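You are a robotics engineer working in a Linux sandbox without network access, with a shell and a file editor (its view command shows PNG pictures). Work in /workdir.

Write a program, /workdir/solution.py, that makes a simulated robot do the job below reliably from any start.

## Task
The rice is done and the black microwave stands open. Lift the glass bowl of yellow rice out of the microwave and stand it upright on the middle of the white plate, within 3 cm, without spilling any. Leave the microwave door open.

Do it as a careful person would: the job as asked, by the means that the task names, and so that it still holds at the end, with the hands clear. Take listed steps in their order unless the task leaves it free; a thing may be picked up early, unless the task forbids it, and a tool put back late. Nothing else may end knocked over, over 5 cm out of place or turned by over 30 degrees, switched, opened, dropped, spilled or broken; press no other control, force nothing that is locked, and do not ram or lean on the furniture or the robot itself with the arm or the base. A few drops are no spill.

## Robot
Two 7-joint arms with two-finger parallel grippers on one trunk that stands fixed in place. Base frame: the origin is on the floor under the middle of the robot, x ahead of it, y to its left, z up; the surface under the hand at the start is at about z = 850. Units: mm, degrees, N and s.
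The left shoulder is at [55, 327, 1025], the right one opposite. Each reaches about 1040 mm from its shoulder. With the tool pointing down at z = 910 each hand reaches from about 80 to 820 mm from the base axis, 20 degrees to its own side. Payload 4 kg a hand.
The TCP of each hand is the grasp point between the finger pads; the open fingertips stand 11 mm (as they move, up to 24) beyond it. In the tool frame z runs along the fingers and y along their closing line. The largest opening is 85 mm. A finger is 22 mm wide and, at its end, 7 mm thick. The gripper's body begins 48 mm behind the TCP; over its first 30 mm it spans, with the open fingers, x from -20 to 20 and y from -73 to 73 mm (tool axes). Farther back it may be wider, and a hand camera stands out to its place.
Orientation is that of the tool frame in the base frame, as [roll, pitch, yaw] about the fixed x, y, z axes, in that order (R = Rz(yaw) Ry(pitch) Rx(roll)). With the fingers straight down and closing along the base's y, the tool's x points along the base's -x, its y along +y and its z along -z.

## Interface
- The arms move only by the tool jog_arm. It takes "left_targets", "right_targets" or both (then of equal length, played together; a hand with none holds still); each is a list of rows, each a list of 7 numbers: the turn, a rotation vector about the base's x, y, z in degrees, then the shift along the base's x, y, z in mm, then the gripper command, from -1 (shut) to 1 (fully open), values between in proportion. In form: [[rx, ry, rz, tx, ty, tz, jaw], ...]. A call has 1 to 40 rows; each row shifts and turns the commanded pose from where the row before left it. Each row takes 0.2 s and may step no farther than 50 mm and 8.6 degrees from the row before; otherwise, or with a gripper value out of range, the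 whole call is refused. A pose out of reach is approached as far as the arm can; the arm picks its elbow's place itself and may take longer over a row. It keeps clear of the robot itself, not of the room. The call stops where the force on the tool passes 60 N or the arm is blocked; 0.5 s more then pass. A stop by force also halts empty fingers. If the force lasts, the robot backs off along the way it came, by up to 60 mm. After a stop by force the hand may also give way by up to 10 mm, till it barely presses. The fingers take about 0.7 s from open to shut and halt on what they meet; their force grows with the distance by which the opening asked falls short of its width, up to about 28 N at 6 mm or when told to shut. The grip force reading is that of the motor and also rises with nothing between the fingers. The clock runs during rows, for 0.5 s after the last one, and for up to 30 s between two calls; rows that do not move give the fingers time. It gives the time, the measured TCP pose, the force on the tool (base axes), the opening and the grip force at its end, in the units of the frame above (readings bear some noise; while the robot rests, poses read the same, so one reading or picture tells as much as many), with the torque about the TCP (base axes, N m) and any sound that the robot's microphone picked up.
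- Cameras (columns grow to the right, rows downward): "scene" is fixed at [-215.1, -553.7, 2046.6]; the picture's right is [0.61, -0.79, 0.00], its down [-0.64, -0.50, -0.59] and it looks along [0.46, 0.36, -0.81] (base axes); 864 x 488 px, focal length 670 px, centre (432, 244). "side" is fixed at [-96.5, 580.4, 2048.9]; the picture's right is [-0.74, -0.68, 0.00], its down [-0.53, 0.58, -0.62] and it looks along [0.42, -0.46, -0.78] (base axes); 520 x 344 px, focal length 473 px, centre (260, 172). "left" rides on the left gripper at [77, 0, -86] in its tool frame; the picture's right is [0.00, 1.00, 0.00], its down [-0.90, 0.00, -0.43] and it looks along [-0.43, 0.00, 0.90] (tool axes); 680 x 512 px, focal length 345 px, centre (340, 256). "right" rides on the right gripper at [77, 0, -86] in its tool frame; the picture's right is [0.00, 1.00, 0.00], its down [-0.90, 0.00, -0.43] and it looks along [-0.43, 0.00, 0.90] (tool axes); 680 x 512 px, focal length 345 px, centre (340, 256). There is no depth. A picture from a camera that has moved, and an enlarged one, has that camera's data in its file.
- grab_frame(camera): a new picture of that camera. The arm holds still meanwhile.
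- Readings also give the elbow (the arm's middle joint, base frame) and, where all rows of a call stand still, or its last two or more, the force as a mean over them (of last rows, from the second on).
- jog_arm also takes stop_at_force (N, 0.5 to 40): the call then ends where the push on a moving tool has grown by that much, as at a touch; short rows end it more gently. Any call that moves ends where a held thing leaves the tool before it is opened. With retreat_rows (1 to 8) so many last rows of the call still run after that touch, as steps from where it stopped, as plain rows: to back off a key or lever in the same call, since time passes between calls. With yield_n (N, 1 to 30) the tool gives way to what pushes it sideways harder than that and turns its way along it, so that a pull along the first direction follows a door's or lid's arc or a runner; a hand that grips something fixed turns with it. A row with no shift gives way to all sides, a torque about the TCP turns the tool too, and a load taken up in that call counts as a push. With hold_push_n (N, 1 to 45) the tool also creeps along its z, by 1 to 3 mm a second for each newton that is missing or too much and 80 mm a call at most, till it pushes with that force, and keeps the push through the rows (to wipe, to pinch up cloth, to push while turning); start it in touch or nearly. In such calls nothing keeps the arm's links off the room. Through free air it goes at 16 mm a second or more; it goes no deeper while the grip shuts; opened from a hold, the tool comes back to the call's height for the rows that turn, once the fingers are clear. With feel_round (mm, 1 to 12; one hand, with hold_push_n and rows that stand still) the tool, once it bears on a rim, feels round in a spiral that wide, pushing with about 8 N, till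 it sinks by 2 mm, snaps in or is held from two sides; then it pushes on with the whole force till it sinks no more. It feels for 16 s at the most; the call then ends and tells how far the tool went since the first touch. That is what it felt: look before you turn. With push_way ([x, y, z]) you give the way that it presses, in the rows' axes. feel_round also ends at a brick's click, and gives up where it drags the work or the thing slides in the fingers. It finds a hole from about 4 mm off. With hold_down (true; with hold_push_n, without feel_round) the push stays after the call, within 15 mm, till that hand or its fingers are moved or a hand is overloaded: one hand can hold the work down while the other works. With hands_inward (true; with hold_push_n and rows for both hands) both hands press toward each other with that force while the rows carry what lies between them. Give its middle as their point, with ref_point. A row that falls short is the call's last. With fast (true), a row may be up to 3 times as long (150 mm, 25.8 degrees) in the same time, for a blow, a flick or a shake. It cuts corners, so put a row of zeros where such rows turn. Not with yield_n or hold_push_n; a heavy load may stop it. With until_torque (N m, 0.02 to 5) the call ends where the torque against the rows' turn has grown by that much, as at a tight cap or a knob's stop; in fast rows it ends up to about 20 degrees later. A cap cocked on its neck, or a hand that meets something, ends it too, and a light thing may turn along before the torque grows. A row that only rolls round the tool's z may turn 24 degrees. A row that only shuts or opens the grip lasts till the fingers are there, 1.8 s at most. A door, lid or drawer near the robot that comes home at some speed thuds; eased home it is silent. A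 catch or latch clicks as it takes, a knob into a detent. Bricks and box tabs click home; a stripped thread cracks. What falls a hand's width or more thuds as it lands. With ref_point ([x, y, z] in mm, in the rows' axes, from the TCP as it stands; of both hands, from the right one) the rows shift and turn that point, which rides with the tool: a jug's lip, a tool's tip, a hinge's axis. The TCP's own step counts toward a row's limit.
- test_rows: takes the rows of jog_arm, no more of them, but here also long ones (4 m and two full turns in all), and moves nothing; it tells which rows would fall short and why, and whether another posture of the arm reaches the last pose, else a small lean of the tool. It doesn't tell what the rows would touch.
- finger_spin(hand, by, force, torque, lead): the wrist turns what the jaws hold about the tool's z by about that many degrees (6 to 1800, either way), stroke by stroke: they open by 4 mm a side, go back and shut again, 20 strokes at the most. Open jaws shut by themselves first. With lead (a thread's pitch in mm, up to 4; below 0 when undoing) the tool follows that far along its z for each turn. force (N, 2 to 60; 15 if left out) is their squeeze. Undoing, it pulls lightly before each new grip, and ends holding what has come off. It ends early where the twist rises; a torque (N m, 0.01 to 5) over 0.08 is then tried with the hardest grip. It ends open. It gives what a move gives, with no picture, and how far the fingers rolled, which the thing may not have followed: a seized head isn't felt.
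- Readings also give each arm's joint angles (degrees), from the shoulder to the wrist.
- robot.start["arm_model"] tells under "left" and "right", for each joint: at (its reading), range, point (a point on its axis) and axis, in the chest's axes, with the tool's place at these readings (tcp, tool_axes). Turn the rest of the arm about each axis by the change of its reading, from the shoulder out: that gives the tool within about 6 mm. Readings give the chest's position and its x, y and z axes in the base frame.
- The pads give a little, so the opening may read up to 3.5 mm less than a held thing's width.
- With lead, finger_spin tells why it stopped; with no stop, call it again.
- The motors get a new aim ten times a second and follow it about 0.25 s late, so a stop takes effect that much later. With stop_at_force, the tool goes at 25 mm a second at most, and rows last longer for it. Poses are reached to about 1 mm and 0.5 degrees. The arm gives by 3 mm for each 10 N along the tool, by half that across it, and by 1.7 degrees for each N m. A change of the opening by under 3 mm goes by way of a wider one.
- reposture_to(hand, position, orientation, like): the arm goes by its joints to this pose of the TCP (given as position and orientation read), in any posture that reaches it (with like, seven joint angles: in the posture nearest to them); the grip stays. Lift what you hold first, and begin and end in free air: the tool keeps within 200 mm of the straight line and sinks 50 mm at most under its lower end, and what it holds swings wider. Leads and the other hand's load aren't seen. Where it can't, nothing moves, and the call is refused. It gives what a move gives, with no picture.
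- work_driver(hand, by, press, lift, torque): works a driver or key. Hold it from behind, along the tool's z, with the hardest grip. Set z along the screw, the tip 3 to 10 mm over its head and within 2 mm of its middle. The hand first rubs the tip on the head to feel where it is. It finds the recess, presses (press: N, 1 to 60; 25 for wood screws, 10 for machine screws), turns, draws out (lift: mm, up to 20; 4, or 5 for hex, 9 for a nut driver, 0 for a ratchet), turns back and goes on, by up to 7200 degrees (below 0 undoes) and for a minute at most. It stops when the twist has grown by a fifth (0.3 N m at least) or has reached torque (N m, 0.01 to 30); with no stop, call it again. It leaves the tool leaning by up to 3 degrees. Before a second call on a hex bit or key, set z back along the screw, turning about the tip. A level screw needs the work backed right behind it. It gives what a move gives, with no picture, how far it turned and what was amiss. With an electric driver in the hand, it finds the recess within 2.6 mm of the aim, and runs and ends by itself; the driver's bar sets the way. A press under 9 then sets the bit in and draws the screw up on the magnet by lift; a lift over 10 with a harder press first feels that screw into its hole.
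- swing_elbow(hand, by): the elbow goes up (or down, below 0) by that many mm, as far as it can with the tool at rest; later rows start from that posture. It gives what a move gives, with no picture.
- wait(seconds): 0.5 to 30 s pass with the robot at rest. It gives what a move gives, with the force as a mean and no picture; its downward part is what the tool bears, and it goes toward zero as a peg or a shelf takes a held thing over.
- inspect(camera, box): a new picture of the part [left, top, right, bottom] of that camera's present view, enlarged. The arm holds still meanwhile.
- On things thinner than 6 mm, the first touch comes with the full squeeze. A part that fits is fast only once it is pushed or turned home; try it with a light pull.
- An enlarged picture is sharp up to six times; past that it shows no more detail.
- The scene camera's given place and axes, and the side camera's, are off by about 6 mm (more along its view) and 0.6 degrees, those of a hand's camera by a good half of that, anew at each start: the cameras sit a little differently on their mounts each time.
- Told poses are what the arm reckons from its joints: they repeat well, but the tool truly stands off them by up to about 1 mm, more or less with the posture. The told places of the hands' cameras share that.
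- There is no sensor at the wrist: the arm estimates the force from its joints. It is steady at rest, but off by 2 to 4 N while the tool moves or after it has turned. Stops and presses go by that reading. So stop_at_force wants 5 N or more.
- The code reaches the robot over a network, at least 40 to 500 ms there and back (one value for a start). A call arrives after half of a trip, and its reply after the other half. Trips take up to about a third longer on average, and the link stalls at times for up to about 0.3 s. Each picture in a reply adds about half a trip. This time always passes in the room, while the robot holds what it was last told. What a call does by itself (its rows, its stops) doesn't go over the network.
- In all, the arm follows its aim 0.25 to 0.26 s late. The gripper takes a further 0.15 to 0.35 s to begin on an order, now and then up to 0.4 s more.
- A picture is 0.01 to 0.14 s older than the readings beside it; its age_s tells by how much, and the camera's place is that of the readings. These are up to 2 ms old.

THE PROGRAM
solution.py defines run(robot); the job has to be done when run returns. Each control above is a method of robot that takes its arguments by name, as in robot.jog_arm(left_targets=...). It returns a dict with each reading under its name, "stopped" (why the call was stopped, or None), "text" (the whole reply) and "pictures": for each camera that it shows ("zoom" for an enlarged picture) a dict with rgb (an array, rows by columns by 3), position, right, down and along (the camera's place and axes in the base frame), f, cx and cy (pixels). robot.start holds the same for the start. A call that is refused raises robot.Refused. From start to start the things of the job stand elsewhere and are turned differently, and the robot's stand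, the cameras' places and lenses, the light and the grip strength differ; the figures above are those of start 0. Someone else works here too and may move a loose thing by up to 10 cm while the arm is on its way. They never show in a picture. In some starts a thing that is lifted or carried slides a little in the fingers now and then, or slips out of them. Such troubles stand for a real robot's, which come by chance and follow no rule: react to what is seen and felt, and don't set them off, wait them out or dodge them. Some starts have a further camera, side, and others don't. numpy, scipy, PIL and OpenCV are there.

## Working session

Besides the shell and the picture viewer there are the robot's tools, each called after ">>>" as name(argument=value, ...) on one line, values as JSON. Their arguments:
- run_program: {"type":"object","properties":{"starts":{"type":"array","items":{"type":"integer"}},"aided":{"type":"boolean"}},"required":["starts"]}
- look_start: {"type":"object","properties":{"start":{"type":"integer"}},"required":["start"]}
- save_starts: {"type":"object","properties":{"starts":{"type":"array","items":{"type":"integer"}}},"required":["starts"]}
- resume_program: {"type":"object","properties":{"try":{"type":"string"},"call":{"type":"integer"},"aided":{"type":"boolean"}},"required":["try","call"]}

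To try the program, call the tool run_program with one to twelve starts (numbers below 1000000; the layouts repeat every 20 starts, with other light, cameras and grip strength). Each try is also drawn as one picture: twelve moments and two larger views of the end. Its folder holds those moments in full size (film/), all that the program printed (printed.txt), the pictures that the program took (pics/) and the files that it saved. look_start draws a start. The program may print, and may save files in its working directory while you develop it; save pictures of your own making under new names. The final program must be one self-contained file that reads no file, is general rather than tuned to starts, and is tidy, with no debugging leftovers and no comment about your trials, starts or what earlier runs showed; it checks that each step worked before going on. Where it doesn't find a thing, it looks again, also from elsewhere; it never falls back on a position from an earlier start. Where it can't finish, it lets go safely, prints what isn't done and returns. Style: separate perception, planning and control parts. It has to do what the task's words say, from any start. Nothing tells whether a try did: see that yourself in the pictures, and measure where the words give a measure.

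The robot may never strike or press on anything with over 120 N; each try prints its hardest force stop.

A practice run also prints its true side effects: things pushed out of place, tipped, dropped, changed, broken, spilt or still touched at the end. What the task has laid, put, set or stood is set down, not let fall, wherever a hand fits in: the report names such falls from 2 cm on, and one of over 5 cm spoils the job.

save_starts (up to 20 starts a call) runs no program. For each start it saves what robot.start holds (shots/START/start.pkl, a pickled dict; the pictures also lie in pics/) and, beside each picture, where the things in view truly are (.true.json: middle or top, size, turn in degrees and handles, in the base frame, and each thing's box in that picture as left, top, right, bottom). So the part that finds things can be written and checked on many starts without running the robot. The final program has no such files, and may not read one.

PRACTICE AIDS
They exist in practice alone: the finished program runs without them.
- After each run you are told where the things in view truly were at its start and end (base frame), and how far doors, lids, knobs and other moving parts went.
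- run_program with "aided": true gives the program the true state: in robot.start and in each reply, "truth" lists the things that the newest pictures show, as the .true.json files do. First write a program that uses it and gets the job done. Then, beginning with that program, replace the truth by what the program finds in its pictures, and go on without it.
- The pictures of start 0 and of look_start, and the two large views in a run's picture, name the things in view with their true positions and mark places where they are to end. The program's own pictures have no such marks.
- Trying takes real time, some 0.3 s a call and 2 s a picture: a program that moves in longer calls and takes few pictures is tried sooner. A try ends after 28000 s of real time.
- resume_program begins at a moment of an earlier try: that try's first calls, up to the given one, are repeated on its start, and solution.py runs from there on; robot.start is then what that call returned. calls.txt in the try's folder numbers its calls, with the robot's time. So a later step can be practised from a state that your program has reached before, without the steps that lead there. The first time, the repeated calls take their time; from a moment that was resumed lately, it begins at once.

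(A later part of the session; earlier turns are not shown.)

>>> run_program(starts=[40,41,42,43,44,45,46,47,48,49])

```text
start 40: the program ran to its end; ended at 124 s after 80 calls; force stops 0; side effects: none; picture: runs/018_start40/film.png
truly, at the start (base frame, mm): glass rice bowl middle [689.0, 293.0, 937.0], turned -90.0 degrees; mug middle [501.0, -487.0, 899.0], turned -90.0 degrees; microwave door middle [313.0, 518.0, 997.0], turned to 95.0 degrees (shut 0.0, open 100.0); counter mat middle [676.0, -344.0, 851.0], its own corners [[475.0, -43.0, 851.0], [477.0, -639.0, 851.0], [879.0, -642.0, 851.0], [877.0, -46.0, 851.0]], 100% lying open; side plate middle [322.0, -385.0, 860.0], turned 87.0 degrees; glass turntable middle [689.0, 293.0, 910.0], turned -90.0 degrees; turntable carrier middle [689.0, 293.0, 899.0], turned to -0.0 degrees (shut 0.0, open 90.0); microwave middle [681.0, 244.0, 990.0], turned -90.0 degrees
truly, at the end (base frame, mm): glass rice bowl middle [323.0, -387.0, 884.0], turned -133.0 degrees; side plate top [322.0, -385.0, 856.0], turned 87.0 degrees; side plate middle [322.0, -385.0, 860.0], turned 87.0 degrees; mug middle [501.0, -487.0, 899.0], turned -90.0 degrees; microwave high power button middle [495.0, 4.0, 1043.0], slid to -0.0 (shut 0.0, open 1.0); microwave 10 s button middle [495.0, 11.0, 994.0], slid to -0.0 (shut 0.0, open 1.0); microwave start button middle [495.0, 11.0, 961.0], slid to -0.0 (shut 0.0, open 1.0); microwave medium power button middle [495.0, 32.0, 1043.0], slid to -0.0 (shut 0.0, open 1.0); microwave 1 min button middle [495.0, 53.0, 994.0], slid to -0.0 (shut 0.0, open 1.0); microwave stop button middle [495.0, 53.0, 961.0], slid to -0.0 (shut 0.0, open 1.0); microwave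 low power button middle [495.0, 60.0, 1043.0], slid to -0.0 (shut 0.0, open 1.0); counter mat middle [676.0, -344.0, 851.0], its own corners [[475.0, -43.0, 851.0], [477.0, -639.0, 851.0], [879.0, -642.0, 851.0], [877.0, -46.0, 851.0]], 100% lying open
truly, parts that move: microwave door turns from 0 (shut) to 100 (open) degrees: 95 at the start, 95 to 95 on the way, 95 at the end; turntable carrier turns from 0 (shut) to 90 (open) degrees: -0 at the start, -0 to 3.3 on the way, 2.2 at the end; microwave low power button slides from 0 (shut) to 1 (open) mm: -0 at the start, -0 to -0 on the way, -0 at the end; microwave medium power button slides from 0 (shut) to 1 (open) mm: -0 at the start, -0 to -0 on the way, -0 at the end; microwave 1 min button slides from 0 (shut) to 1 (open) mm: -0 at the start, -0 to -0 on the way, -0 at the end; microwave stop button slides from 0 (shut) to 1 (open) mm: -0 at the start, -0 to -0 on the way, -0 at the end; microwave 10 s button slides from 0 (shut) to 1 (open) mm: -0 at the start, -0 to -0 on the way, -0 at the end; microwave start button slides from 0 (shut) to 1 (open) mm: -0 at the start, -0 to -0 on the way, -0 at the end
Done: the bowl stands on the plate, 1 mm from its middle.

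start 41: the program ran to its end; ended at 140 s after 83 calls; force stops 0; side effects: none; picture: runs/018_start41/film.png
truly, at the start (base frame, mm): glass rice bowl middle [689.0, 293.0, 937.0], turned -90.0 degrees; side plate top [297.0, -319.0, 856.0], turned -89.0 degrees; mug middle [501.0, -487.0, 899.0], turned -90.0 degrees; microwave door middle [313.0, 518.0, 997.0], turned to 95.0 degrees (shut 0.0, open 100.0); counter mat middle [676.0, -344.0, 851.0], its own corners [[475.0, -43.0, 851.0], [477.0, -639.0, 851.0], [879.0, -642.0, 851.0], [877.0, -46.0, 851.0]], 100% lying open; side plate middle [297.0, -319.0, 860.0], turned -89.0 degrees; microwave low power button middle [495.0, 59.0, 1043.0], slid to -0.0 (shut 0.0, open 1.0); microwave 1 min button middle [495.0, 52.0, 994.0], slid to -0.0 (shut 0.0, open 1.0); microwave stop button middle [495.0, 52.0, 961.0], slid to -0.0 (shut 0.0, open 1.0); glass turntable middle [689.0, 293.0, 910.0], turned -90.0 degrees; turntable carrier middle [689.0, 293.0, 899.0], turned to -0.0 degrees (shut 0.0, open 90.0); microwave medium power button middle [495.0, 31.0, 1043.0], slid to -0.0 (shut 0.0, open 1.0); microwave high power button middle [495.0, 3.0, 1043.0], slid to -0.0 (shut 0.0, open 1.0); microwave 10 s button middle [495.0, 10.0, 994.0], slid to -0.0 (shut 0.0, open 1.0); microwave start button middle [495.0, 10.0, 961.0], slid to -0.0 (shut 0.0, open 1.0); microwave middle [681.0, 244.0, 990.0], turned -90.0 degrees
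truly, at the end (base frame, mm): glass rice bowl middle [295.0, -321.0, 884.0], turned -158.0 degrees; side plate top [297.0, -319.0, 856.0], turned -89.0 degrees; side plate middle [297.0, -319.0, 860.0], turned -89.0 degrees; mug middle [501.0, -487.0, 899.0], turned -90.0 degrees; microwave high power button middle [495.0, 4.0, 1043.0], slid to -0.0 (shut 0.0, open 1.0); microwave 10 s button middle [495.0, 11.0, 994.0], slid to -0.0 (shut 0.0, open 1.0); microwave start button middle [495.0, 11.0, 961.0], slid to -0.0 (shut 0.0, open 1.0); microwave medium power button middle [495.0, 32.0, 1043.0], slid to -0.0 (shut 0.0, open 1.0); microwave 1 min button middle [495.0, 53.0, 994.0], slid to -0.0 (shut 0.0, open 1.0); microwave stop button middle [495.0, 53.0, 961.0], slid to -0.0 (shut 0.0, open 1.0); microwave low power button middle [495.0, 60.0, 1043.0], slid to -0.0 (shut 0.0, open 1.0)
truly, parts that move: microwave door turns from 0 (shut) to 100 (open) degrees: 95 at the start, 95 to 95 on the way, 95 at the end; microwave low power button slides from 0 (shut) to 1 (open) mm: -0 at the start, -0 to -0 on the way, -0 at the end; microwave 1 min button slides from 0 (shut) to 1 (open) mm: -0 at the start, -0 to -0 on the way, -0 at the end; microwave stop button slides from 0 (shut) to 1 (open) mm: -0 at the start, -0 to -0 on the way, -0 at the end; turntable carrier turns from 0 (shut) to 90 (open) degrees: -0 at the start, -1.3 to 0.1 on the way, -1.3 at the end; microwave medium power button slides from 0 (shut) to 1 (open) mm: -0 at the start, -0 to -0 on the way, -0 at the end; microwave high power button slides from 0 (shut) to 1 (open) mm: -0 at the start, -0 to -0 on the way, -0 at the end; microwave 10 s button slides from 0 (shut) to 1 (open) mm: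 -0 at the start, -0 to -0 on the way, -0 at the end
Done: the bowl stands on the plate, 1 mm from its middle.

start 42: the program ran to its end; ended at 138 s after 93 calls; force stops 0; side effects: none; picture: runs/018_start42/film.png
truly, at the start (base frame, mm): glass rice bowl middle [739.0, 243.0, 937.0], turned -90.0 degrees; side plate top [370.0, -350.0, 856.0], turned 91.0 degrees; microwave door middle [363.0, 468.0, 997.0], turned to 95.0 degrees (shut 0.0, open 100.0); glass turntable middle [739.0, 243.0, 910.0], turned -90.0 degrees; turntable carrier middle [739.0, 243.0, 899.0], turned to -0.0 degrees (shut 0.0, open 90.0); microwave middle [731.0, 194.0, 990.0], turned -90.0 degrees; microwave high power button middle [545.0, -47.0, 1043.0], slid to -0.0 (shut 0.0, open 1.0); microwave low power button middle [545.0, 9.0, 1043.0], slid to -0.0 (shut 0.0, open 1.0); microwave 1 min button middle [545.0, 2.0, 994.0], slid to -0.0 (shut 0.0, open 1.0); microwave stop button middle [545.0, 2.0, 961.0], slid to -0.0 (shut 0.0, open 1.0); microwave medium power button middle [545.0, -19.0, 1043.0], slid to -0.0 (shut 0.0, open 1.0); microwave 10 s button middle [545.0, -40.0, 994.0], slid to -0.0 (shut 0.0, open 1.0); microwave start button middle [545.0, -40.0, 961.0], slid to -0.0 (shut 0.0, open 1.0); side plate middle [370.0, -350.0, 860.0], turned 91.0 degrees
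truly, at the end (base frame, mm): glass rice bowl middle [373.0, -352.0, 884.0], turned -33.0 degrees; side plate top [370.0, -350.0, 856.0], turned 91.0 degrees; side plate middle [370.0, -350.0, 860.0], turned 91.0 degrees; mug middle [551.0, -537.0, 899.0], turned -90.0 degrees; microwave high power button middle [545.0, -47.0, 1043.0], slid to -0.0 (shut 0.0, open 1.0); microwave 10 s button middle [545.0, -40.0, 994.0], slid to -0.0 (shut 0.0, open 1.0); microwave start button middle [545.0, -40.0, 961.0], slid to -0.0 (shut 0.0, open 1.0); microwave medium power button middle [545.0, -19.0, 1043.0], slid to -0.0 (shut 0.0, open 1.0); microwave 1 min button middle [545.0, 2.0, 994.0], slid to -0.0 (shut 0.0, open 1.0); microwave stop button middle [545.0, 2.0, 961.0], slid to -0.0 (shut 0.0, open 1.0); microwave low power button middle [545.0, 9.0, 1043.0], slid to -0.0 (shut 0.0, open 1.0); counter mat middle [725.0, -395.0, 851.0], its own corners [[525.0, -94.0, 851.0], [527.0, -689.0, 851.0], [929.0, -692.0, 851.0], [927.0, -96.0, 851.0]], 100% lying open
truly, parts that move: microwave door turns from 0 (shut) to 100 (open) degrees: 95 at the start, 95 to 95 on the way, 95 at the end; turntable carrier turns from 0 (shut) to 90 (open) degrees: -0 at the start, -0.2 to 3.5 on the way, 0.7 at the end; microwave high power button slides from 0 (shut) to 1 (open) mm: -0 at the start, -0 to -0 on the way, -0 at the end; microwave low power button slides from 0 (shut) to 1 (open) mm: -0 at the start, -0 to -0 on the way, -0 at the end; microwave 1 min button slides from 0 (shut) to 1 (open) mm: -0 at the start, -0 to -0 on the way, -0 at the end; microwave stop button slides from 0 (shut) to 1 (open) mm: -0 at the start, -0 to -0 on the way, -0 at the end; microwave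 medium power button slides from 0 (shut) to 1 (open) mm: -0 at the start, -0 to -0 on the way, -0 at the end; microwave 10 s button slides from 0 (shut) to 1 (open) mm: -0 at the start, -0 to -0 on the way, -0 at the end
Done: the bowl stands on the plate, 4 mm from its middle.

start 43: the program ran to its end; ended at 111 s after 74 calls; force stops 0; side effects: none; picture: runs/018_start43/film.png
truly, at the start (base frame, mm): glass rice bowl middle [889.0, 193.0, 937.0], turned -90.0 degrees; side plate top [522.0, -315.0, 856.0], turned 24.0 degrees; microwave door middle [513.0, 418.0, 997.0], turned to 95.0 degrees (shut 0.0, open 100.0); microwave low power button middle [695.0, -41.0, 1043.0], slid to -0.0 (shut 0.0, open 1.0); microwave medium power button middle [695.0, -69.0, 1043.0], slid to -0.0 (shut 0.0, open 1.0); microwave 1 min button middle [695.0, -48.0, 994.0], slid to -0.0 (shut 0.0, open 1.0); microwave stop button middle [695.0, -48.0, 961.0], slid to -0.0 (shut 0.0, open 1.0); microwave high power button middle [695.0, -97.0, 1043.0], slid to -0.0 (shut 0.0, open 1.0); microwave 10 s button middle [695.0, -90.0, 994.0], slid to -0.0 (shut 0.0, open 1.0); microwave start button middle [695.0, -90.0, 961.0], slid to -0.0 (shut 0.0, open 1.0); side plate middle [522.0, -315.0, 860.0], turned 24.0 degrees
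truly, at the end (base frame, mm): glass rice bowl middle [521.0, -316.0, 884.0], turned -139.0 degrees; side plate top [522.0, -315.0, 856.0], turned 24.0 degrees; side plate middle [522.0, -315.0, 860.0], turned 24.0 degrees; microwave 10 s button middle [695.0, -90.0, 994.0], slid to -0.0 (shut 0.0, open 1.0); microwave high power button middle [695.0, -97.0, 1043.0], slid to -0.0 (shut 0.0, open 1.0); microwave start button middle [695.0, -90.0, 961.0], slid to -0.0 (shut 0.0, open 1.0); microwave medium power button middle [695.0, -69.0, 1043.0], slid to -0.0 (shut 0.0, open 1.0); microwave 1 min button middle [695.0, -48.0, 994.0], slid to -0.0 (shut 0.0, open 1.0); microwave stop button middle [695.0, -48.0, 961.0], slid to -0.0 (shut 0.0, open 1.0); microwave low power button middle [695.0, -41.0, 1043.0], slid to -0.0 (shut 0.0, open 1.0); mug middle [701.0, -587.0, 899.0], turned -90.0 degrees
truly, parts that move: microwave door turns from 0 (shut) to 100 (open) degrees: 95 at the start, 95 to 95 on the way, 95 at the end; microwave low power button slides from 0 (shut) to 1 (open) mm: -0 at the start, -0 to -0 on the way, -0 at the end; microwave medium power button slides from 0 (shut) to 1 (open) mm: -0 at the start, -0 to -0 on the way, -0 at the end; microwave 1 min button slides from 0 (shut) to 1 (open) mm: -0 at the start, -0 to -0 on the way, -0 at the end; microwave stop button slides from 0 (shut) to 1 (open) mm: -0 at the start, -0 to -0 on the way, -0 at the end; microwave high power button slides from 0 (shut) to 1 (open) mm: -0 at the start, -0 to -0 on the way, -0 at the end; microwave 10 s button slides from 0 (shut) to 1 (open) mm: -0 at the start, -0 to -0 on the way, -0 at the end; microwave start button slides from 0 (shut) to 1 (open)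 mm: -0 at the start, -0 to -0 on the way, -0 at the end
Done: the bowl stands on the plate, 0 mm from its middle.

start 44: the program ran to its end; ended at 141 s after 83 calls; force stops 0; side effects: none; picture: runs/018_start44/film.png
truly, at the start (base frame, mm): glass rice bowl middle [739.0, 343.0, 937.0], turned -90.0 degrees; side plate top [375.0, -341.0, 856.0], turned 2.0 degrees; mug middle [551.0, -437.0, 899.0], turned -90.0 degrees; side plate middle [375.0, -341.0, 860.0], turned 2.0 degrees; microwave 1 min button middle [545.0, 102.0, 994.0], slid to -0.0 (shut 0.0, open 1.0); microwave low power button middle [545.0, 109.0, 1043.0], slid to -0.0 (shut 0.0, open 1.0); microwave stop button middle [545.0, 102.0, 961.0], slid to -0.0 (shut 0.0, open 1.0); glass turntable middle [739.0, 343.0, 910.0], turned -90.0 degrees; turntable carrier middle [739.0, 343.0, 899.0], turned to -0.0 degrees (shut 0.0, open 90.0); microwave medium power button middle [545.0, 81.0, 1043.0], slid to -0.0 (shut 0.0, open 1.0); counter mat middle [726.0, -294.0, 851.0], its own corners [[525.0, 7.0, 851.0], [527.0, -589.0, 851.0], [929.0, -592.0, 851.0], [927.0, 4.0, 851.0]], 100% lying open; microwave middle [731.0, 294.0, 990.0], turned -90.0 degrees; microwave door middle [363.0, 568.0, 997.0], turned to 95.0 degrees (shut 0.0, open 100.0); microwave 10 s button middle [545.0, 60.0, 994.0], slid to -0.0 (shut 0.0, open 1.0); microwave start button middle [545.0, 60.0, 961.0], slid to -0.0 (shut 0.0, open 1.0); microwave high power button middle [545.0, 53.0, 1043.0], slid to -0.0 (shut 0.0, open 1.0)
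truly, at the end (base frame, mm): glass rice bowl middle [374.0, -344.0, 884.0], turned -125.0 degrees; side plate top [375.0, -341.0, 856.0], turned 2.0 degrees; side plate middle [375.0, -341.0, 860.0], turned 2.0 degrees; mug middle [551.0, -437.0, 899.0], turned -90.0 degrees; microwave high power button middle [545.0, 54.0, 1043.0], slid to -0.0 (shut 0.0, open 1.0); microwave 10 s button middle [545.0, 61.0, 994.0], slid to -0.0 (shut 0.0, open 1.0); microwave start button middle [545.0, 61.0, 961.0], slid to -0.0 (shut 0.0, open 1.0); microwave medium power button middle [545.0, 82.0, 1043.0], slid to -0.0 (shut 0.0, open 1.0); microwave 1 min button middle [545.0, 103.0, 994.0], slid to -0.0 (shut 0.0, open 1.0); microwave stop button middle [545.0, 103.0, 961.0], slid to -0.0 (shut 0.0, open 1.0); microwave low power button middle [545.0, 110.0, 1043.0], slid to -0.0 (shut 0.0, open 1.0); counter mat middle [726.0, -294.0, 851.0], its own corners [[525.0, 7.0, 851.0], [527.0, -589.0, 851.0], [929.0, -592.0, 851.0], [927.0, 4.0, 851.0]], 100% lying open
truly, parts that move: microwave 1 min button slides from 0 (shut) to 1 (open) mm: -0 at the start, -0 to -0 on the way, -0 at the end; microwave low power button slides from 0 (shut) to 1 (open) mm: -0 at the start, -0 to -0 on the way, -0 at the end; microwave stop button slides from 0 (shut) to 1 (open) mm: -0 at the start, -0 to -0 on the way, -0 at the end; turntable carrier turns from 0 (shut) to 90 (open) degrees: -0 at the start, -0 to 0.4 on the way, 0 at the end; microwave medium power button slides from 0 (shut) to 1 (open) mm: -0 at the start, -0 to -0 on the way, -0 at the end; microwave door turns from 0 (shut) to 100 (open) degrees: 95 at the start, 95 to 95 on the way, 95 at the end; microwave 10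 s button slides from 0 (shut) to 1 (open) mm: -0 at the start, -0 to -0 on the way, -0 at the end; microwave start button slides from 0 (shut) to 1 (open) mm: -0 at the start, -0 to -0 on the way, -0 at the end
Done: the bowl stands on the plate, 2 mm from its middle.

start 45: the program ran to its end; ended at 115 s after 73 calls; force stops 0; side effects: none; picture: runs/018_start45/film.png
truly, at the start (base frame, mm): glass rice bowl middle [889.0, 193.0, 937.0], turned -90.0 degrees; side plate top [507.0, -201.0, 856.0], turned 178.0 degrees; microwave high power button middle [695.0, -97.0, 1043.0], slid to -0.0 (shut 0.0, open 1.0); side plate middle [507.0, -201.0, 860.0], turned 178.0 degrees; microwave medium power button middle [695.0, -69.0, 1043.0], slid to -0.0 (shut 0.0, open 1.0); microwave low power button middle [695.0, -41.0, 1043.0], slid to -0.0 (shut 0.0, open 1.0); microwave 10 s button middle [695.0, -90.0, 994.0], slid to -0.0 (shut 0.0, open 1.0); microwave 1 min button middle [695.0, -48.0, 994.0], slid to -0.0 (shut 0.0, open 1.0); microwave start button middle [695.0, -90.0, 961.0], slid to -0.0 (shut 0.0, open 1.0); microwave stop button middle [695.0, -48.0, 961.0], slid to -0.0 (shut 0.0, open 1.0); microwave door middle [513.0, 418.0, 997.0], turned to 95.0 degrees (shut 0.0, open 100.0)
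truly, at the end (base frame, mm): glass rice bowl middle [506.0, -202.0, 884.0], turned -136.0 degrees; side plate top [507.0, -201.0, 856.0], turned 178.0 degrees; side plate middle [507.0, -201.0, 860.0], turned 178.0 degrees; microwave high power button middle [695.0, -97.0, 1043.0], slid to -0.0 (shut 0.0, open 1.0); microwave 10 s button middle [695.0, -90.0, 994.0], slid to -0.0 (shut 0.0, open 1.0); microwave start button middle [695.0, -90.0, 961.0], slid to -0.0 (shut 0.0, open 1.0); microwave 1 min button middle [695.0, -48.0, 994.0], slid to -0.0 (shut 0.0, open 1.0); microwave medium power button middle [695.0, -69.0, 1043.0], slid to -0.0 (shut 0.0, open 1.0); microwave stop button middle [695.0, -48.0, 961.0], slid to -0.0 (shut 0.0, open 1.0); microwave low power button middle [695.0, -41.0, 1043.0], slid to -0.0 (shut 0.0, open 1.0); mug middle [701.0, -587.0, 899.0], turned -90.0 degrees
truly, parts that move: microwave high power button slides from 0 (shut) to 1 (open) mm: -0 at the start, -0 to -0 on the way, -0 at the end; microwave medium power button slides from 0 (shut) to 1 (open) mm: -0 at the start, -0 to -0 on the way, -0 at the end; microwave low power button slides from 0 (shut) to 1 (open) mm: -0 at the start, -0 to -0 on the way, -0 at the end; microwave 10 s button slides from 0 (shut) to 1 (open) mm: -0 at the start, -0 to -0 on the way, -0 at the end; microwave 1 min button slides from 0 (shut) to 1 (open) mm: -0 at the start, -0 to -0 on the way, -0 at the end; microwave start button slides from 0 (shut) to 1 (open) mm: -0 at the start, -0 to -0 on the way, -0 at the end; microwave stop button slides from 0 (shut) to 1 (open) mm: -0 at the start, -0 to -0 on the way, -0 at the end; microwave door turns from 0 (shut) to 100 (open) degrees: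 95 at the start, 95 to 95 on the way, 95 at the end
Done: the bowl stands on the plate, 0 mm from its middle.

start 46: the program ran to its end; ended at 102 s after 70 calls; force stops 0; side effects: none; picture: runs/018_start46/film.png
truly, at the start (base frame, mm): glass rice bowl middle [789.0, 193.0, 937.0], turned -90.0 degrees; side plate top [426.0, -241.0, 856.0], turned 159.0 degrees; microwave high power button middle [595.0, -97.0, 1043.0], slid to -0.0 (shut 0.0, open 1.0); microwave medium power button middle [595.0, -69.0, 1043.0], slid to -0.0 (shut 0.0, open 1.0); microwave low power button middle [595.0, -41.0, 1043.0], slid to -0.0 (shut 0.0, open 1.0); microwave 10 s button middle [595.0, -90.0, 994.0], slid to -0.0 (shut 0.0, open 1.0); microwave 1 min button middle [595.0, -48.0, 994.0], slid to -0.0 (shut 0.0, open 1.0); side plate middle [426.0, -241.0, 860.0], turned 159.0 degrees; microwave start button middle [595.0, -90.0, 961.0], slid to -0.0 (shut 0.0, open 1.0); microwave stop button middle [595.0, -48.0, 961.0], slid to -0.0 (shut 0.0, open 1.0); microwave door middle [413.0, 418.0, 997.0], turned to 95.0 degrees (shut 0.0, open 100.0)
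truly, at the end (base frame, mm): glass rice bowl middle [428.0, -242.0, 884.0], turned -141.0 degrees; side plate top [426.0, -241.0, 856.0], turned 159.0 degrees; side plate middle [426.0, -241.0, 860.0], turned 159.0 degrees; microwave 10 s button middle [595.0, -90.0, 994.0], slid to -0.0 (shut 0.0, open 1.0); microwave start button middle [595.0, -90.0, 961.0], slid to -0.0 (shut 0.0, open 1.0); microwave high power button middle [595.0, -97.0, 1043.0], slid to -0.0 (shut 0.0, open 1.0); microwave medium power button middle [595.0, -69.0, 1043.0], slid to -0.0 (shut 0.0, open 1.0); microwave 1 min button middle [595.0, -48.0, 994.0], slid to -0.0 (shut 0.0, open 1.0); microwave stop button middle [595.0, -48.0, 961.0], slid to -0.0 (shut 0.0, open 1.0); microwave low power button middle [595.0, -41.0, 1043.0], slid to -0.0 (shut 0.0, open 1.0); torn sachet corner middle [338.0, -135.0, 639.0], turned -86.0 degrees; mug middle [601.0, -587.0, 899.0], turned -90.0 degrees
truly, parts that move: microwave high power button slides from 0 (shut) to 1 (open) mm: -0 at the start, -0 to -0 on the way, -0 at the end; microwave medium power button slides from 0 (shut) to 1 (open) mm: -0 at the start, -0 to -0 on the way, -0 at the end; microwave low power button slides from 0 (shut) to 1 (open) mm: -0 at the start, -0 to -0 on the way, -0 at the end; microwave 10 s button slides from 0 (shut) to 1 (open) mm: -0 at the start, -0 to -0 on the way, -0 at the end; microwave 1 min button slides from 0 (shut) to 1 (open) mm: -0 at the start, -0 to -0 on the way, -0 at the end; microwave start button slides from 0 (shut) to 1 (open) mm: -0 at the start, -0 to -0 on the way, -0 at the end; microwave stop button slides from 0 (shut) to 1 (open) mm: -0 at the start, -0 to -0 on the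 way, -0 at the end; microwave door turns from 0 (shut) to 100 (open) degrees: 95 at the start, 95 to 95 on the way, 95 at the end
Done: the bowl stands on the plate, 3 mm from its middle.

start 47: the program ran to its end; ended at 132 s after 81 calls; force stops 0; side effects: none; picture: runs/018_start47/film.png
truly, at the start (base frame, mm): glass rice bowl middle [689.0, 243.0, 937.0], turned -90.0 degrees; side plate top [467.0, -177.0, 857.0], turned 179.0 degrees; microwave door middle [313.0, 468.0, 997.0], turned to 95.0 degrees (shut 0.0, open 100.0); side plate middle [467.0, -177.0, 861.0], turned 179.0 degrees; mug middle [500.0, -537.0, 899.0], turned -90.0 degrees; counter mat middle [676.0, -395.0, 851.0], its own corners [[475.0, -94.0, 851.0], [477.0, -689.0, 851.0], [879.0, -692.0, 851.0], [877.0, -96.0, 851.0]], 100% lying open; microwave high power button middle [495.0, -47.0, 1043.0], slid to -0.0 (shut 0.0, open 1.0); microwave 10 s button middle [495.0, -40.0, 994.0], slid to -0.0 (shut 0.0, open 1.0); microwave start button middle [495.0, -40.0, 961.0], slid to -0.0 (shut 0.0, open 1.0); microwave medium power button middle [495.0, -19.0, 1043.0], slid to -0.0 (shut 0.0, open 1.0); glass turntable middle [689.0, 243.0, 910.0], turned -90.0 degrees; microwave 1 min button middle [495.0, 2.0, 994.0], slid to -0.0 (shut 0.0, open 1.0); microwave stop button middle [495.0, 2.0, 961.0], slid to -0.0 (shut 0.0, open 1.0); turntable carrier middle [689.0, 243.0, 899.0], turned to -0.0 degrees (shut 0.0, open 90.0); microwave low power button middle [495.0, 9.0, 1043.0], slid to -0.0 (shut 0.0, open 1.0); microwave middle [681.0, 194.0, 990.0], turned -90.0 degrees
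truly, at the end (base frame, mm): glass rice bowl middle [468.0, -178.0, 885.0], turned -132.0 degrees; side plate top [467.0, -177.0, 857.0], turned 179.0 degrees; microwave 10 s button middle [495.0, -39.0, 994.0], slid to -0.0 (shut 0.0, open 1.0); microwave start button middle [495.0, -39.0, 961.0], slid to -0.0 (shut 0.0, open 1.0); microwave high power button middle [495.0, -46.0, 1043.0], slid to -0.0 (shut 0.0, open 1.0); microwave medium power button middle [495.0, -18.0, 1043.0], slid to -0.0 (shut 0.0, open 1.0); microwave 1 min button middle [495.0, 3.0, 994.0], slid to -0.0 (shut 0.0, open 1.0); microwave stop button middle [495.0, 3.0, 961.0], slid to -0.0 (shut 0.0, open 1.0); microwave low power button middle [495.0, 10.0, 1043.0], slid to -0.0 (shut 0.0, open 1.0); side plate middle [467.0, -177.0, 861.0], turned 179.0 degrees; mug middle [500.0, -537.0, 899.0], turned -90.0 degrees; counter mat middle [676.0, -395.0, 851.0], its own corners [[475.0, -94.0, 851.0], [477.0, -689.0, 851.0], [879.0, -692.0, 851.0], [877.0, -96.0, 851.0]], 100% lying open; microwave middle [681.0, 195.0, 990.0], turned -90.0 degrees
truly, parts that move: microwave door turns from 0 (shut) to 100 (open) degrees: 95 at the start, 95 to 95 on the way, 95 at the end; microwave high power button slides from 0 (shut) to 1 (open) mm: -0 at the start, -0 to -0 on the way, -0 at the end; microwave 10 s button slides from 0 (shut) to 1 (open) mm: -0 at the start, -0 to -0 on the way, -0 at the end; microwave start button slides from 0 (shut) to 1 (open) mm: -0 at the start, -0 to -0 on the way, -0 at the end; microwave medium power button slides from 0 (shut) to 1 (open) mm: -0 at the start, -0 to -0 on the way, -0 at the end; microwave 1 min button slides from 0 (shut) to 1 (open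) mm: -0 at the start, -0 to -0 on the way, -0 at the end; microwave stop button slides from 0 (shut) to 1 (open) mm: -0 at the start, -0 to -0 on the way, -0 at the end; turntable carrier turns from 0 (shut) to 90 (open) degrees: -0 at the start, -0.9 to -0 on the way, -0.9 at the end
Done: the bowl stands on the plate, 0 mm from its middle.

start 48: the program ran to its end; ended at 141 s after 77 calls; force stops 0; side effects: none; picture: runs/018_start48/film.png
truly, at the start (base frame, mm): glass rice bowl middle [739.0, 243.0, 937.0], turned -90.0 degrees; side plate top [386.0, -331.0, 856.0], turned -15.0 degrees; side plate middle [386.0, -331.0, 860.0], turned -15.0 degrees; microwave door middle [363.0, 468.0, 997.0], turned to 95.0 degrees (shut 0.0, open 100.0); mug middle [551.0, -537.0, 899.0], turned -90.0 degrees; glass turntable middle [739.0, 243.0, 910.0], turned -90.0 degrees; counter mat middle [726.0, -394.0, 851.0], its own corners [[525.0, -93.0, 851.0], [527.0, -689.0, 851.0], [929.0, -692.0, 851.0], [927.0, -96.0, 851.0]], 100% lying open; turntable carrier middle [739.0, 243.0, 899.0], turned to -0.0 degrees (shut 0.0, open 90.0); microwave start button middle [545.0, -40.0, 961.0], slid to -0.0 (shut 0.0, open 1.0); microwave middle [731.0, 194.0, 990.0], turned -90.0 degrees
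truly, at the end (base frame, mm): glass rice bowl middle [386.0, -333.0, 884.0], turned -140.0 degrees; side plate top [386.0, -331.0, 856.0], turned -15.0 degrees; side plate middle [386.0, -331.0, 860.0], turned -15.0 degrees; microwave high power button middle [545.0, -46.0, 1043.0], slid to -0.0 (shut 0.0, open 1.0); microwave 10 s button middle [545.0, -39.0, 994.0], slid to -0.0 (shut 0.0, open 1.0); microwave start button middle [545.0, -39.0, 961.0], slid to -0.0 (shut 0.0, open 1.0); mug middle [551.0, -537.0, 899.0], turned -90.0 degrees; microwave medium power button middle [545.0, -18.0, 1043.0], slid to -0.0 (shut 0.0, open 1.0); microwave 1 min button middle [545.0, 3.0, 994.0], slid to -0.0 (shut 0.0, open 1.0); microwave stop button middle [545.0, 3.0, 961.0], slid to -0.0 (shut 0.0, open 1.0); microwave low power button middle [545.0, 10.0, 1043.0], slid to -0.0 (shut 0.0, open 1.0); torn sachet corner middle [288.0, -85.0, 639.0], turned -86.0 degrees; counter mat middle [726.0, -394.0, 851.0], its own corners [[525.0, -93.0, 851.0], [527.0, -689.0, 851.0], [929.0, -692.0, 851.0], [927.0, -96.0, 851.0]], 100% lying open
truly, parts that move: microwave door turns from 0 (shut) to 100 (open) degrees: 95 at the start, 95 to 95 on the way, 95 at the end; turntable carrier turns from 0 (shut) to 90 (open) degrees: -0 at the start, -0.6 to 0.5 on the way, -0.6 at the end; microwave start button slides from 0 (shut) to 1 (open) mm: -0 at the start, -0 to -0 on the way, -0 at the end; microwave 1 min button slides from 0 (shut) to 1 (open) mm: -0 at the start, -0 to -0 on the way, -0 at the end; microwave stop button slides from 0 (shut) to 1 (open) mm: -0 at the start, -0 to -0 on the way, -0 at the end; microwave medium power button slides from 0 (shut) to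 1 (open) mm: -0 at the start, -0 to -0 on the way, -0 at the end; microwave high power button slides from 0 (shut) to 1 (open) mm: -0 at the start, -0 to -0 on the way, -0 at the end; microwave 10 s button slides from 0 (shut) to 1 (open) mm: -0 at the start, -0 to -0 on the way, -0 at the end
Done: the bowl stands on the plate, 2 mm from its middle.

start 49: the program ran to its end; ended at 124 s after 75 calls; force stops 0; side effects: none; picture: runs/018_start49/film.png
truly, at the start (base frame, mm): glass rice bowl middle [889.0, 193.0, 937.0], turned -90.0 degrees; side plate top [575.0, -307.0, 856.0], turned 121.0 degrees; microwave door middle [513.0, 418.0, 997.0], turned to 95.0 degrees (shut 0.0, open 100.0); microwave high power button middle [695.0, -97.0, 1043.0], slid to -0.0 (shut 0.0, open 1.0); microwave medium power button middle [695.0, -69.0, 1043.0], slid to -0.0 (shut 0.0, open 1.0); microwave low power button middle [695.0, -41.0, 1043.0], slid to -0.0 (shut 0.0, open 1.0); microwave 10 s button middle [695.0, -90.0, 994.0], slid to -0.0 (shut 0.0, open 1.0); side plate middle [575.0, -307.0, 860.0], turned 121.0 degrees
truly, at the end (base frame, mm): glass rice bowl middle [578.0, -308.0, 884.0], turned -135.0 degrees; side plate top [575.0, -307.0, 856.0], turned 121.0 degrees; side plate middle [575.0, -307.0, 860.0], turned 121.0 degrees; microwave 10 s button middle [695.0, -90.0, 994.0], slid to -0.0 (shut 0.0, open 1.0); microwave high power button middle [695.0, -97.0, 1043.0], slid to -0.0 (shut 0.0, open 1.0); microwave start button middle [695.0, -90.0, 961.0], slid to -0.0 (shut 0.0, open 1.0); microwave medium power button middle [695.0, -69.0, 1043.0], slid to -0.0 (shut 0.0, open 1.0); microwave 1 min button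 middle [695.0, -48.0, 994.0], slid to -0.0 (shut 0.0, open 1.0); microwave stop button middle [695.0, -48.0, 961.0], slid to -0.0 (shut 0.0, open 1.0); microwave low power button middle [695.0, -41.0, 1043.0], slid to -0.0 (shut 0.0, open 1.0); mug middle [701.0, -587.0, 899.0], turned -90.0 degrees; torn sachet corner middle [438.0, -135.0, 639.0], turned -86.0 degrees; counter mat middle [875.0, -445.0, 851.0], its own corners [[675.0, -144.0, 851.0], [677.0, -739.0, 851.0], [1079.0, -742.0, 851.0], [1077.0, -146.0, 851.0]], 100% lying open
truly, parts that move: microwave door turns from 0 (shut) to 100 (open) degrees: 95 at the start, 95 to 95 on the way, 95 at the end; microwave high power button slides from 0 (shut) to 1 (open) mm: -0 at the start, -0 to -0 on the way, -0 at the end; microwave medium power button slides from 0 (shut) to 1 (open) mm: -0 at the start, -0 to -0 on the way, -0 at the end; microwave low power button slides from 0 (shut) to 1 (open) mm: -0 at the start, -0 to -0 on the way, -0 at the end; microwave 10 s button slides from 0 (shut) to 1 (open) mm: -0 at the start, -0 to -0 on the way, -0 at the end; microwave 1 min button slides from 0 (shut) to 1 (open) mm: -0 at the start, -0 to -0 on the way, -0 at the end; microwave stop button slides from 0 (shut) to 1 (open) mm: -0 at the start, -0 to -0 on the way, -0 at the end; microwave start button slides from 0 (shut) to 1 (open) mm: -0 at the start, -0 to -0 on the way, -0 at the end
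Done: the bowl stands on the plate, 3 mm from its middle.
```

View /workdir/runs/018_start42/film.png

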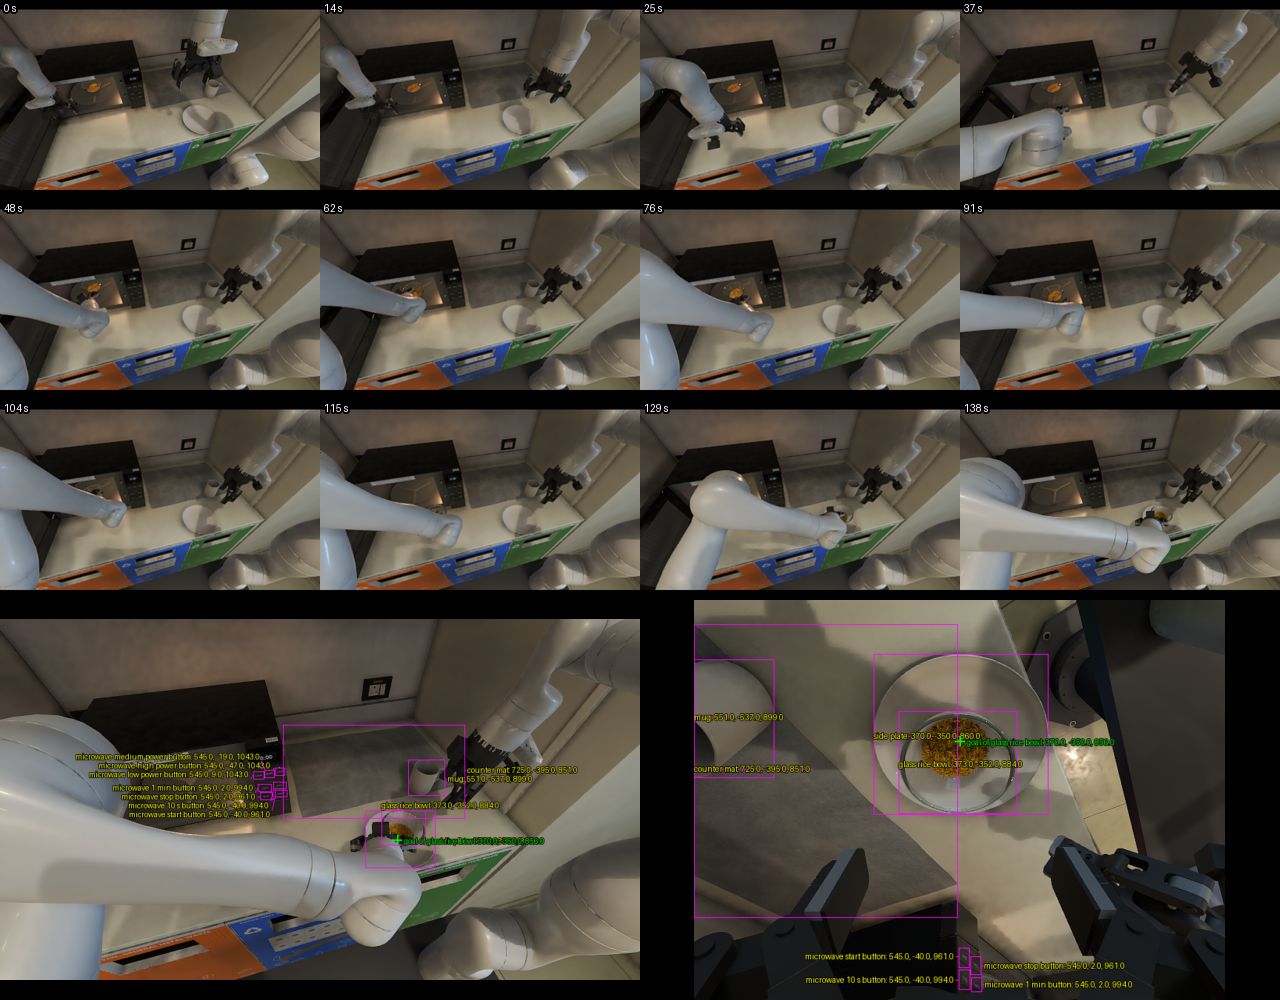

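```bash
cd /workdir; head -c 2500 runs/018_start42/calls.txt
```

```text
1 1.7 s reposture_to
2 3.9 s reposture_to
3 7.2 s reposture_to
4 10.5 s reposture_to
5 13.8 s reposture_to
6 17.0 s reposture_to
7 20.3 s reposture_to
8 22.0 s reposture_to
9 23.7 s reposture_to
10 25.5 s reposture_to
11 27.7 s reposture_to
12 30.0 s reposture_to
13 31.2 s reposture_to
14 31.3 s grab_frame
15 33.0 s jog_arm
16 33.1 s grab_frame
17 37.3 s jog_arm
18 37.4 s grab_frame
19 40.0 s jog_arm
20 40.1 s grab_frame
21 42.3 s jog_arm
22 42.4 s grab_frame
23 42.5 s grab_frame
24 45.8 s jog_arm
25 45.9 s grab_frame
26 48.5 s jog_arm
27 48.6 s grab_frame
28 52.6 s jog_arm
29 52.7 s grab_frame
30 55.7 s jog_arm
31 57.5 s jog_arm
32 59.3 s jog_arm
33 60.3 s jog_arm
34 60.4 s grab_frame
35 62.1 s jog_arm
36 62.2 s grab_frame
37 64.3 s jog_arm
38 66.3 s jog_arm
39 70.0 s jog_arm
40 71.4 s jog_arm
41 71.5 s grab_frame
42 71.8 s grab_frame
43 73.8 s jog_arm
44 73.9 s grab_frame
45 75.9 s jog_arm
46 76.0 s grab_frame
47 80.1 s jog_arm
48 80.2 s grab_frame
49 83.4 s jog_arm
50 85.4 s jog_arm
51 87.2 s jog_arm
52 88.2 s jog_arm
53 88.3 s grab_frame
54 90.8 s jog_arm
55 93.3 s jog_arm
56 95.1 s jog_arm
57 95.3 s grab_frame
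58 95.5 s grab_frame
59 97.8 s jog_arm
60 97.9 s grab_frame
61 99.7 s jog_arm
62 99.8 s grab_frame
63 103.8 s jog_arm
64 104.0 s grab_frame
65 107.4 s jog_arm
66 109.4 s jog_arm
67 111.2 s jog_arm
68 112.1 s jog_arm
69 112.2 s grab_frame
70 115.2 s jog_arm
71 115.3 s grab_frame
72 115.5 s grab_frame
73 117.7 s jog_arm
74 117.8 s grab_frame
75 118.3 s grab_frame
76 120.6 s jog_arm
77 120.7 s grab_frame
78 120.9 s grab_frame
79 122.8 s jog_arm
80 122.9 s grab_frame
81 123.2 s grab_frame
82 126.7 s jog_arm
83 126.8 s grab_frame
84 127.0 s grab_frame
85 127.2 s grab_frame
86 128.1 s jog_arm
87 129.3 s jog_arm
88 131.8 s jog_arm
89 133.7 s jog_arm
90 136.6 s jog_arm
91 138.0 s jog_arm
92 138.1 s grab_frame
93 138.3 s grab_frame
```

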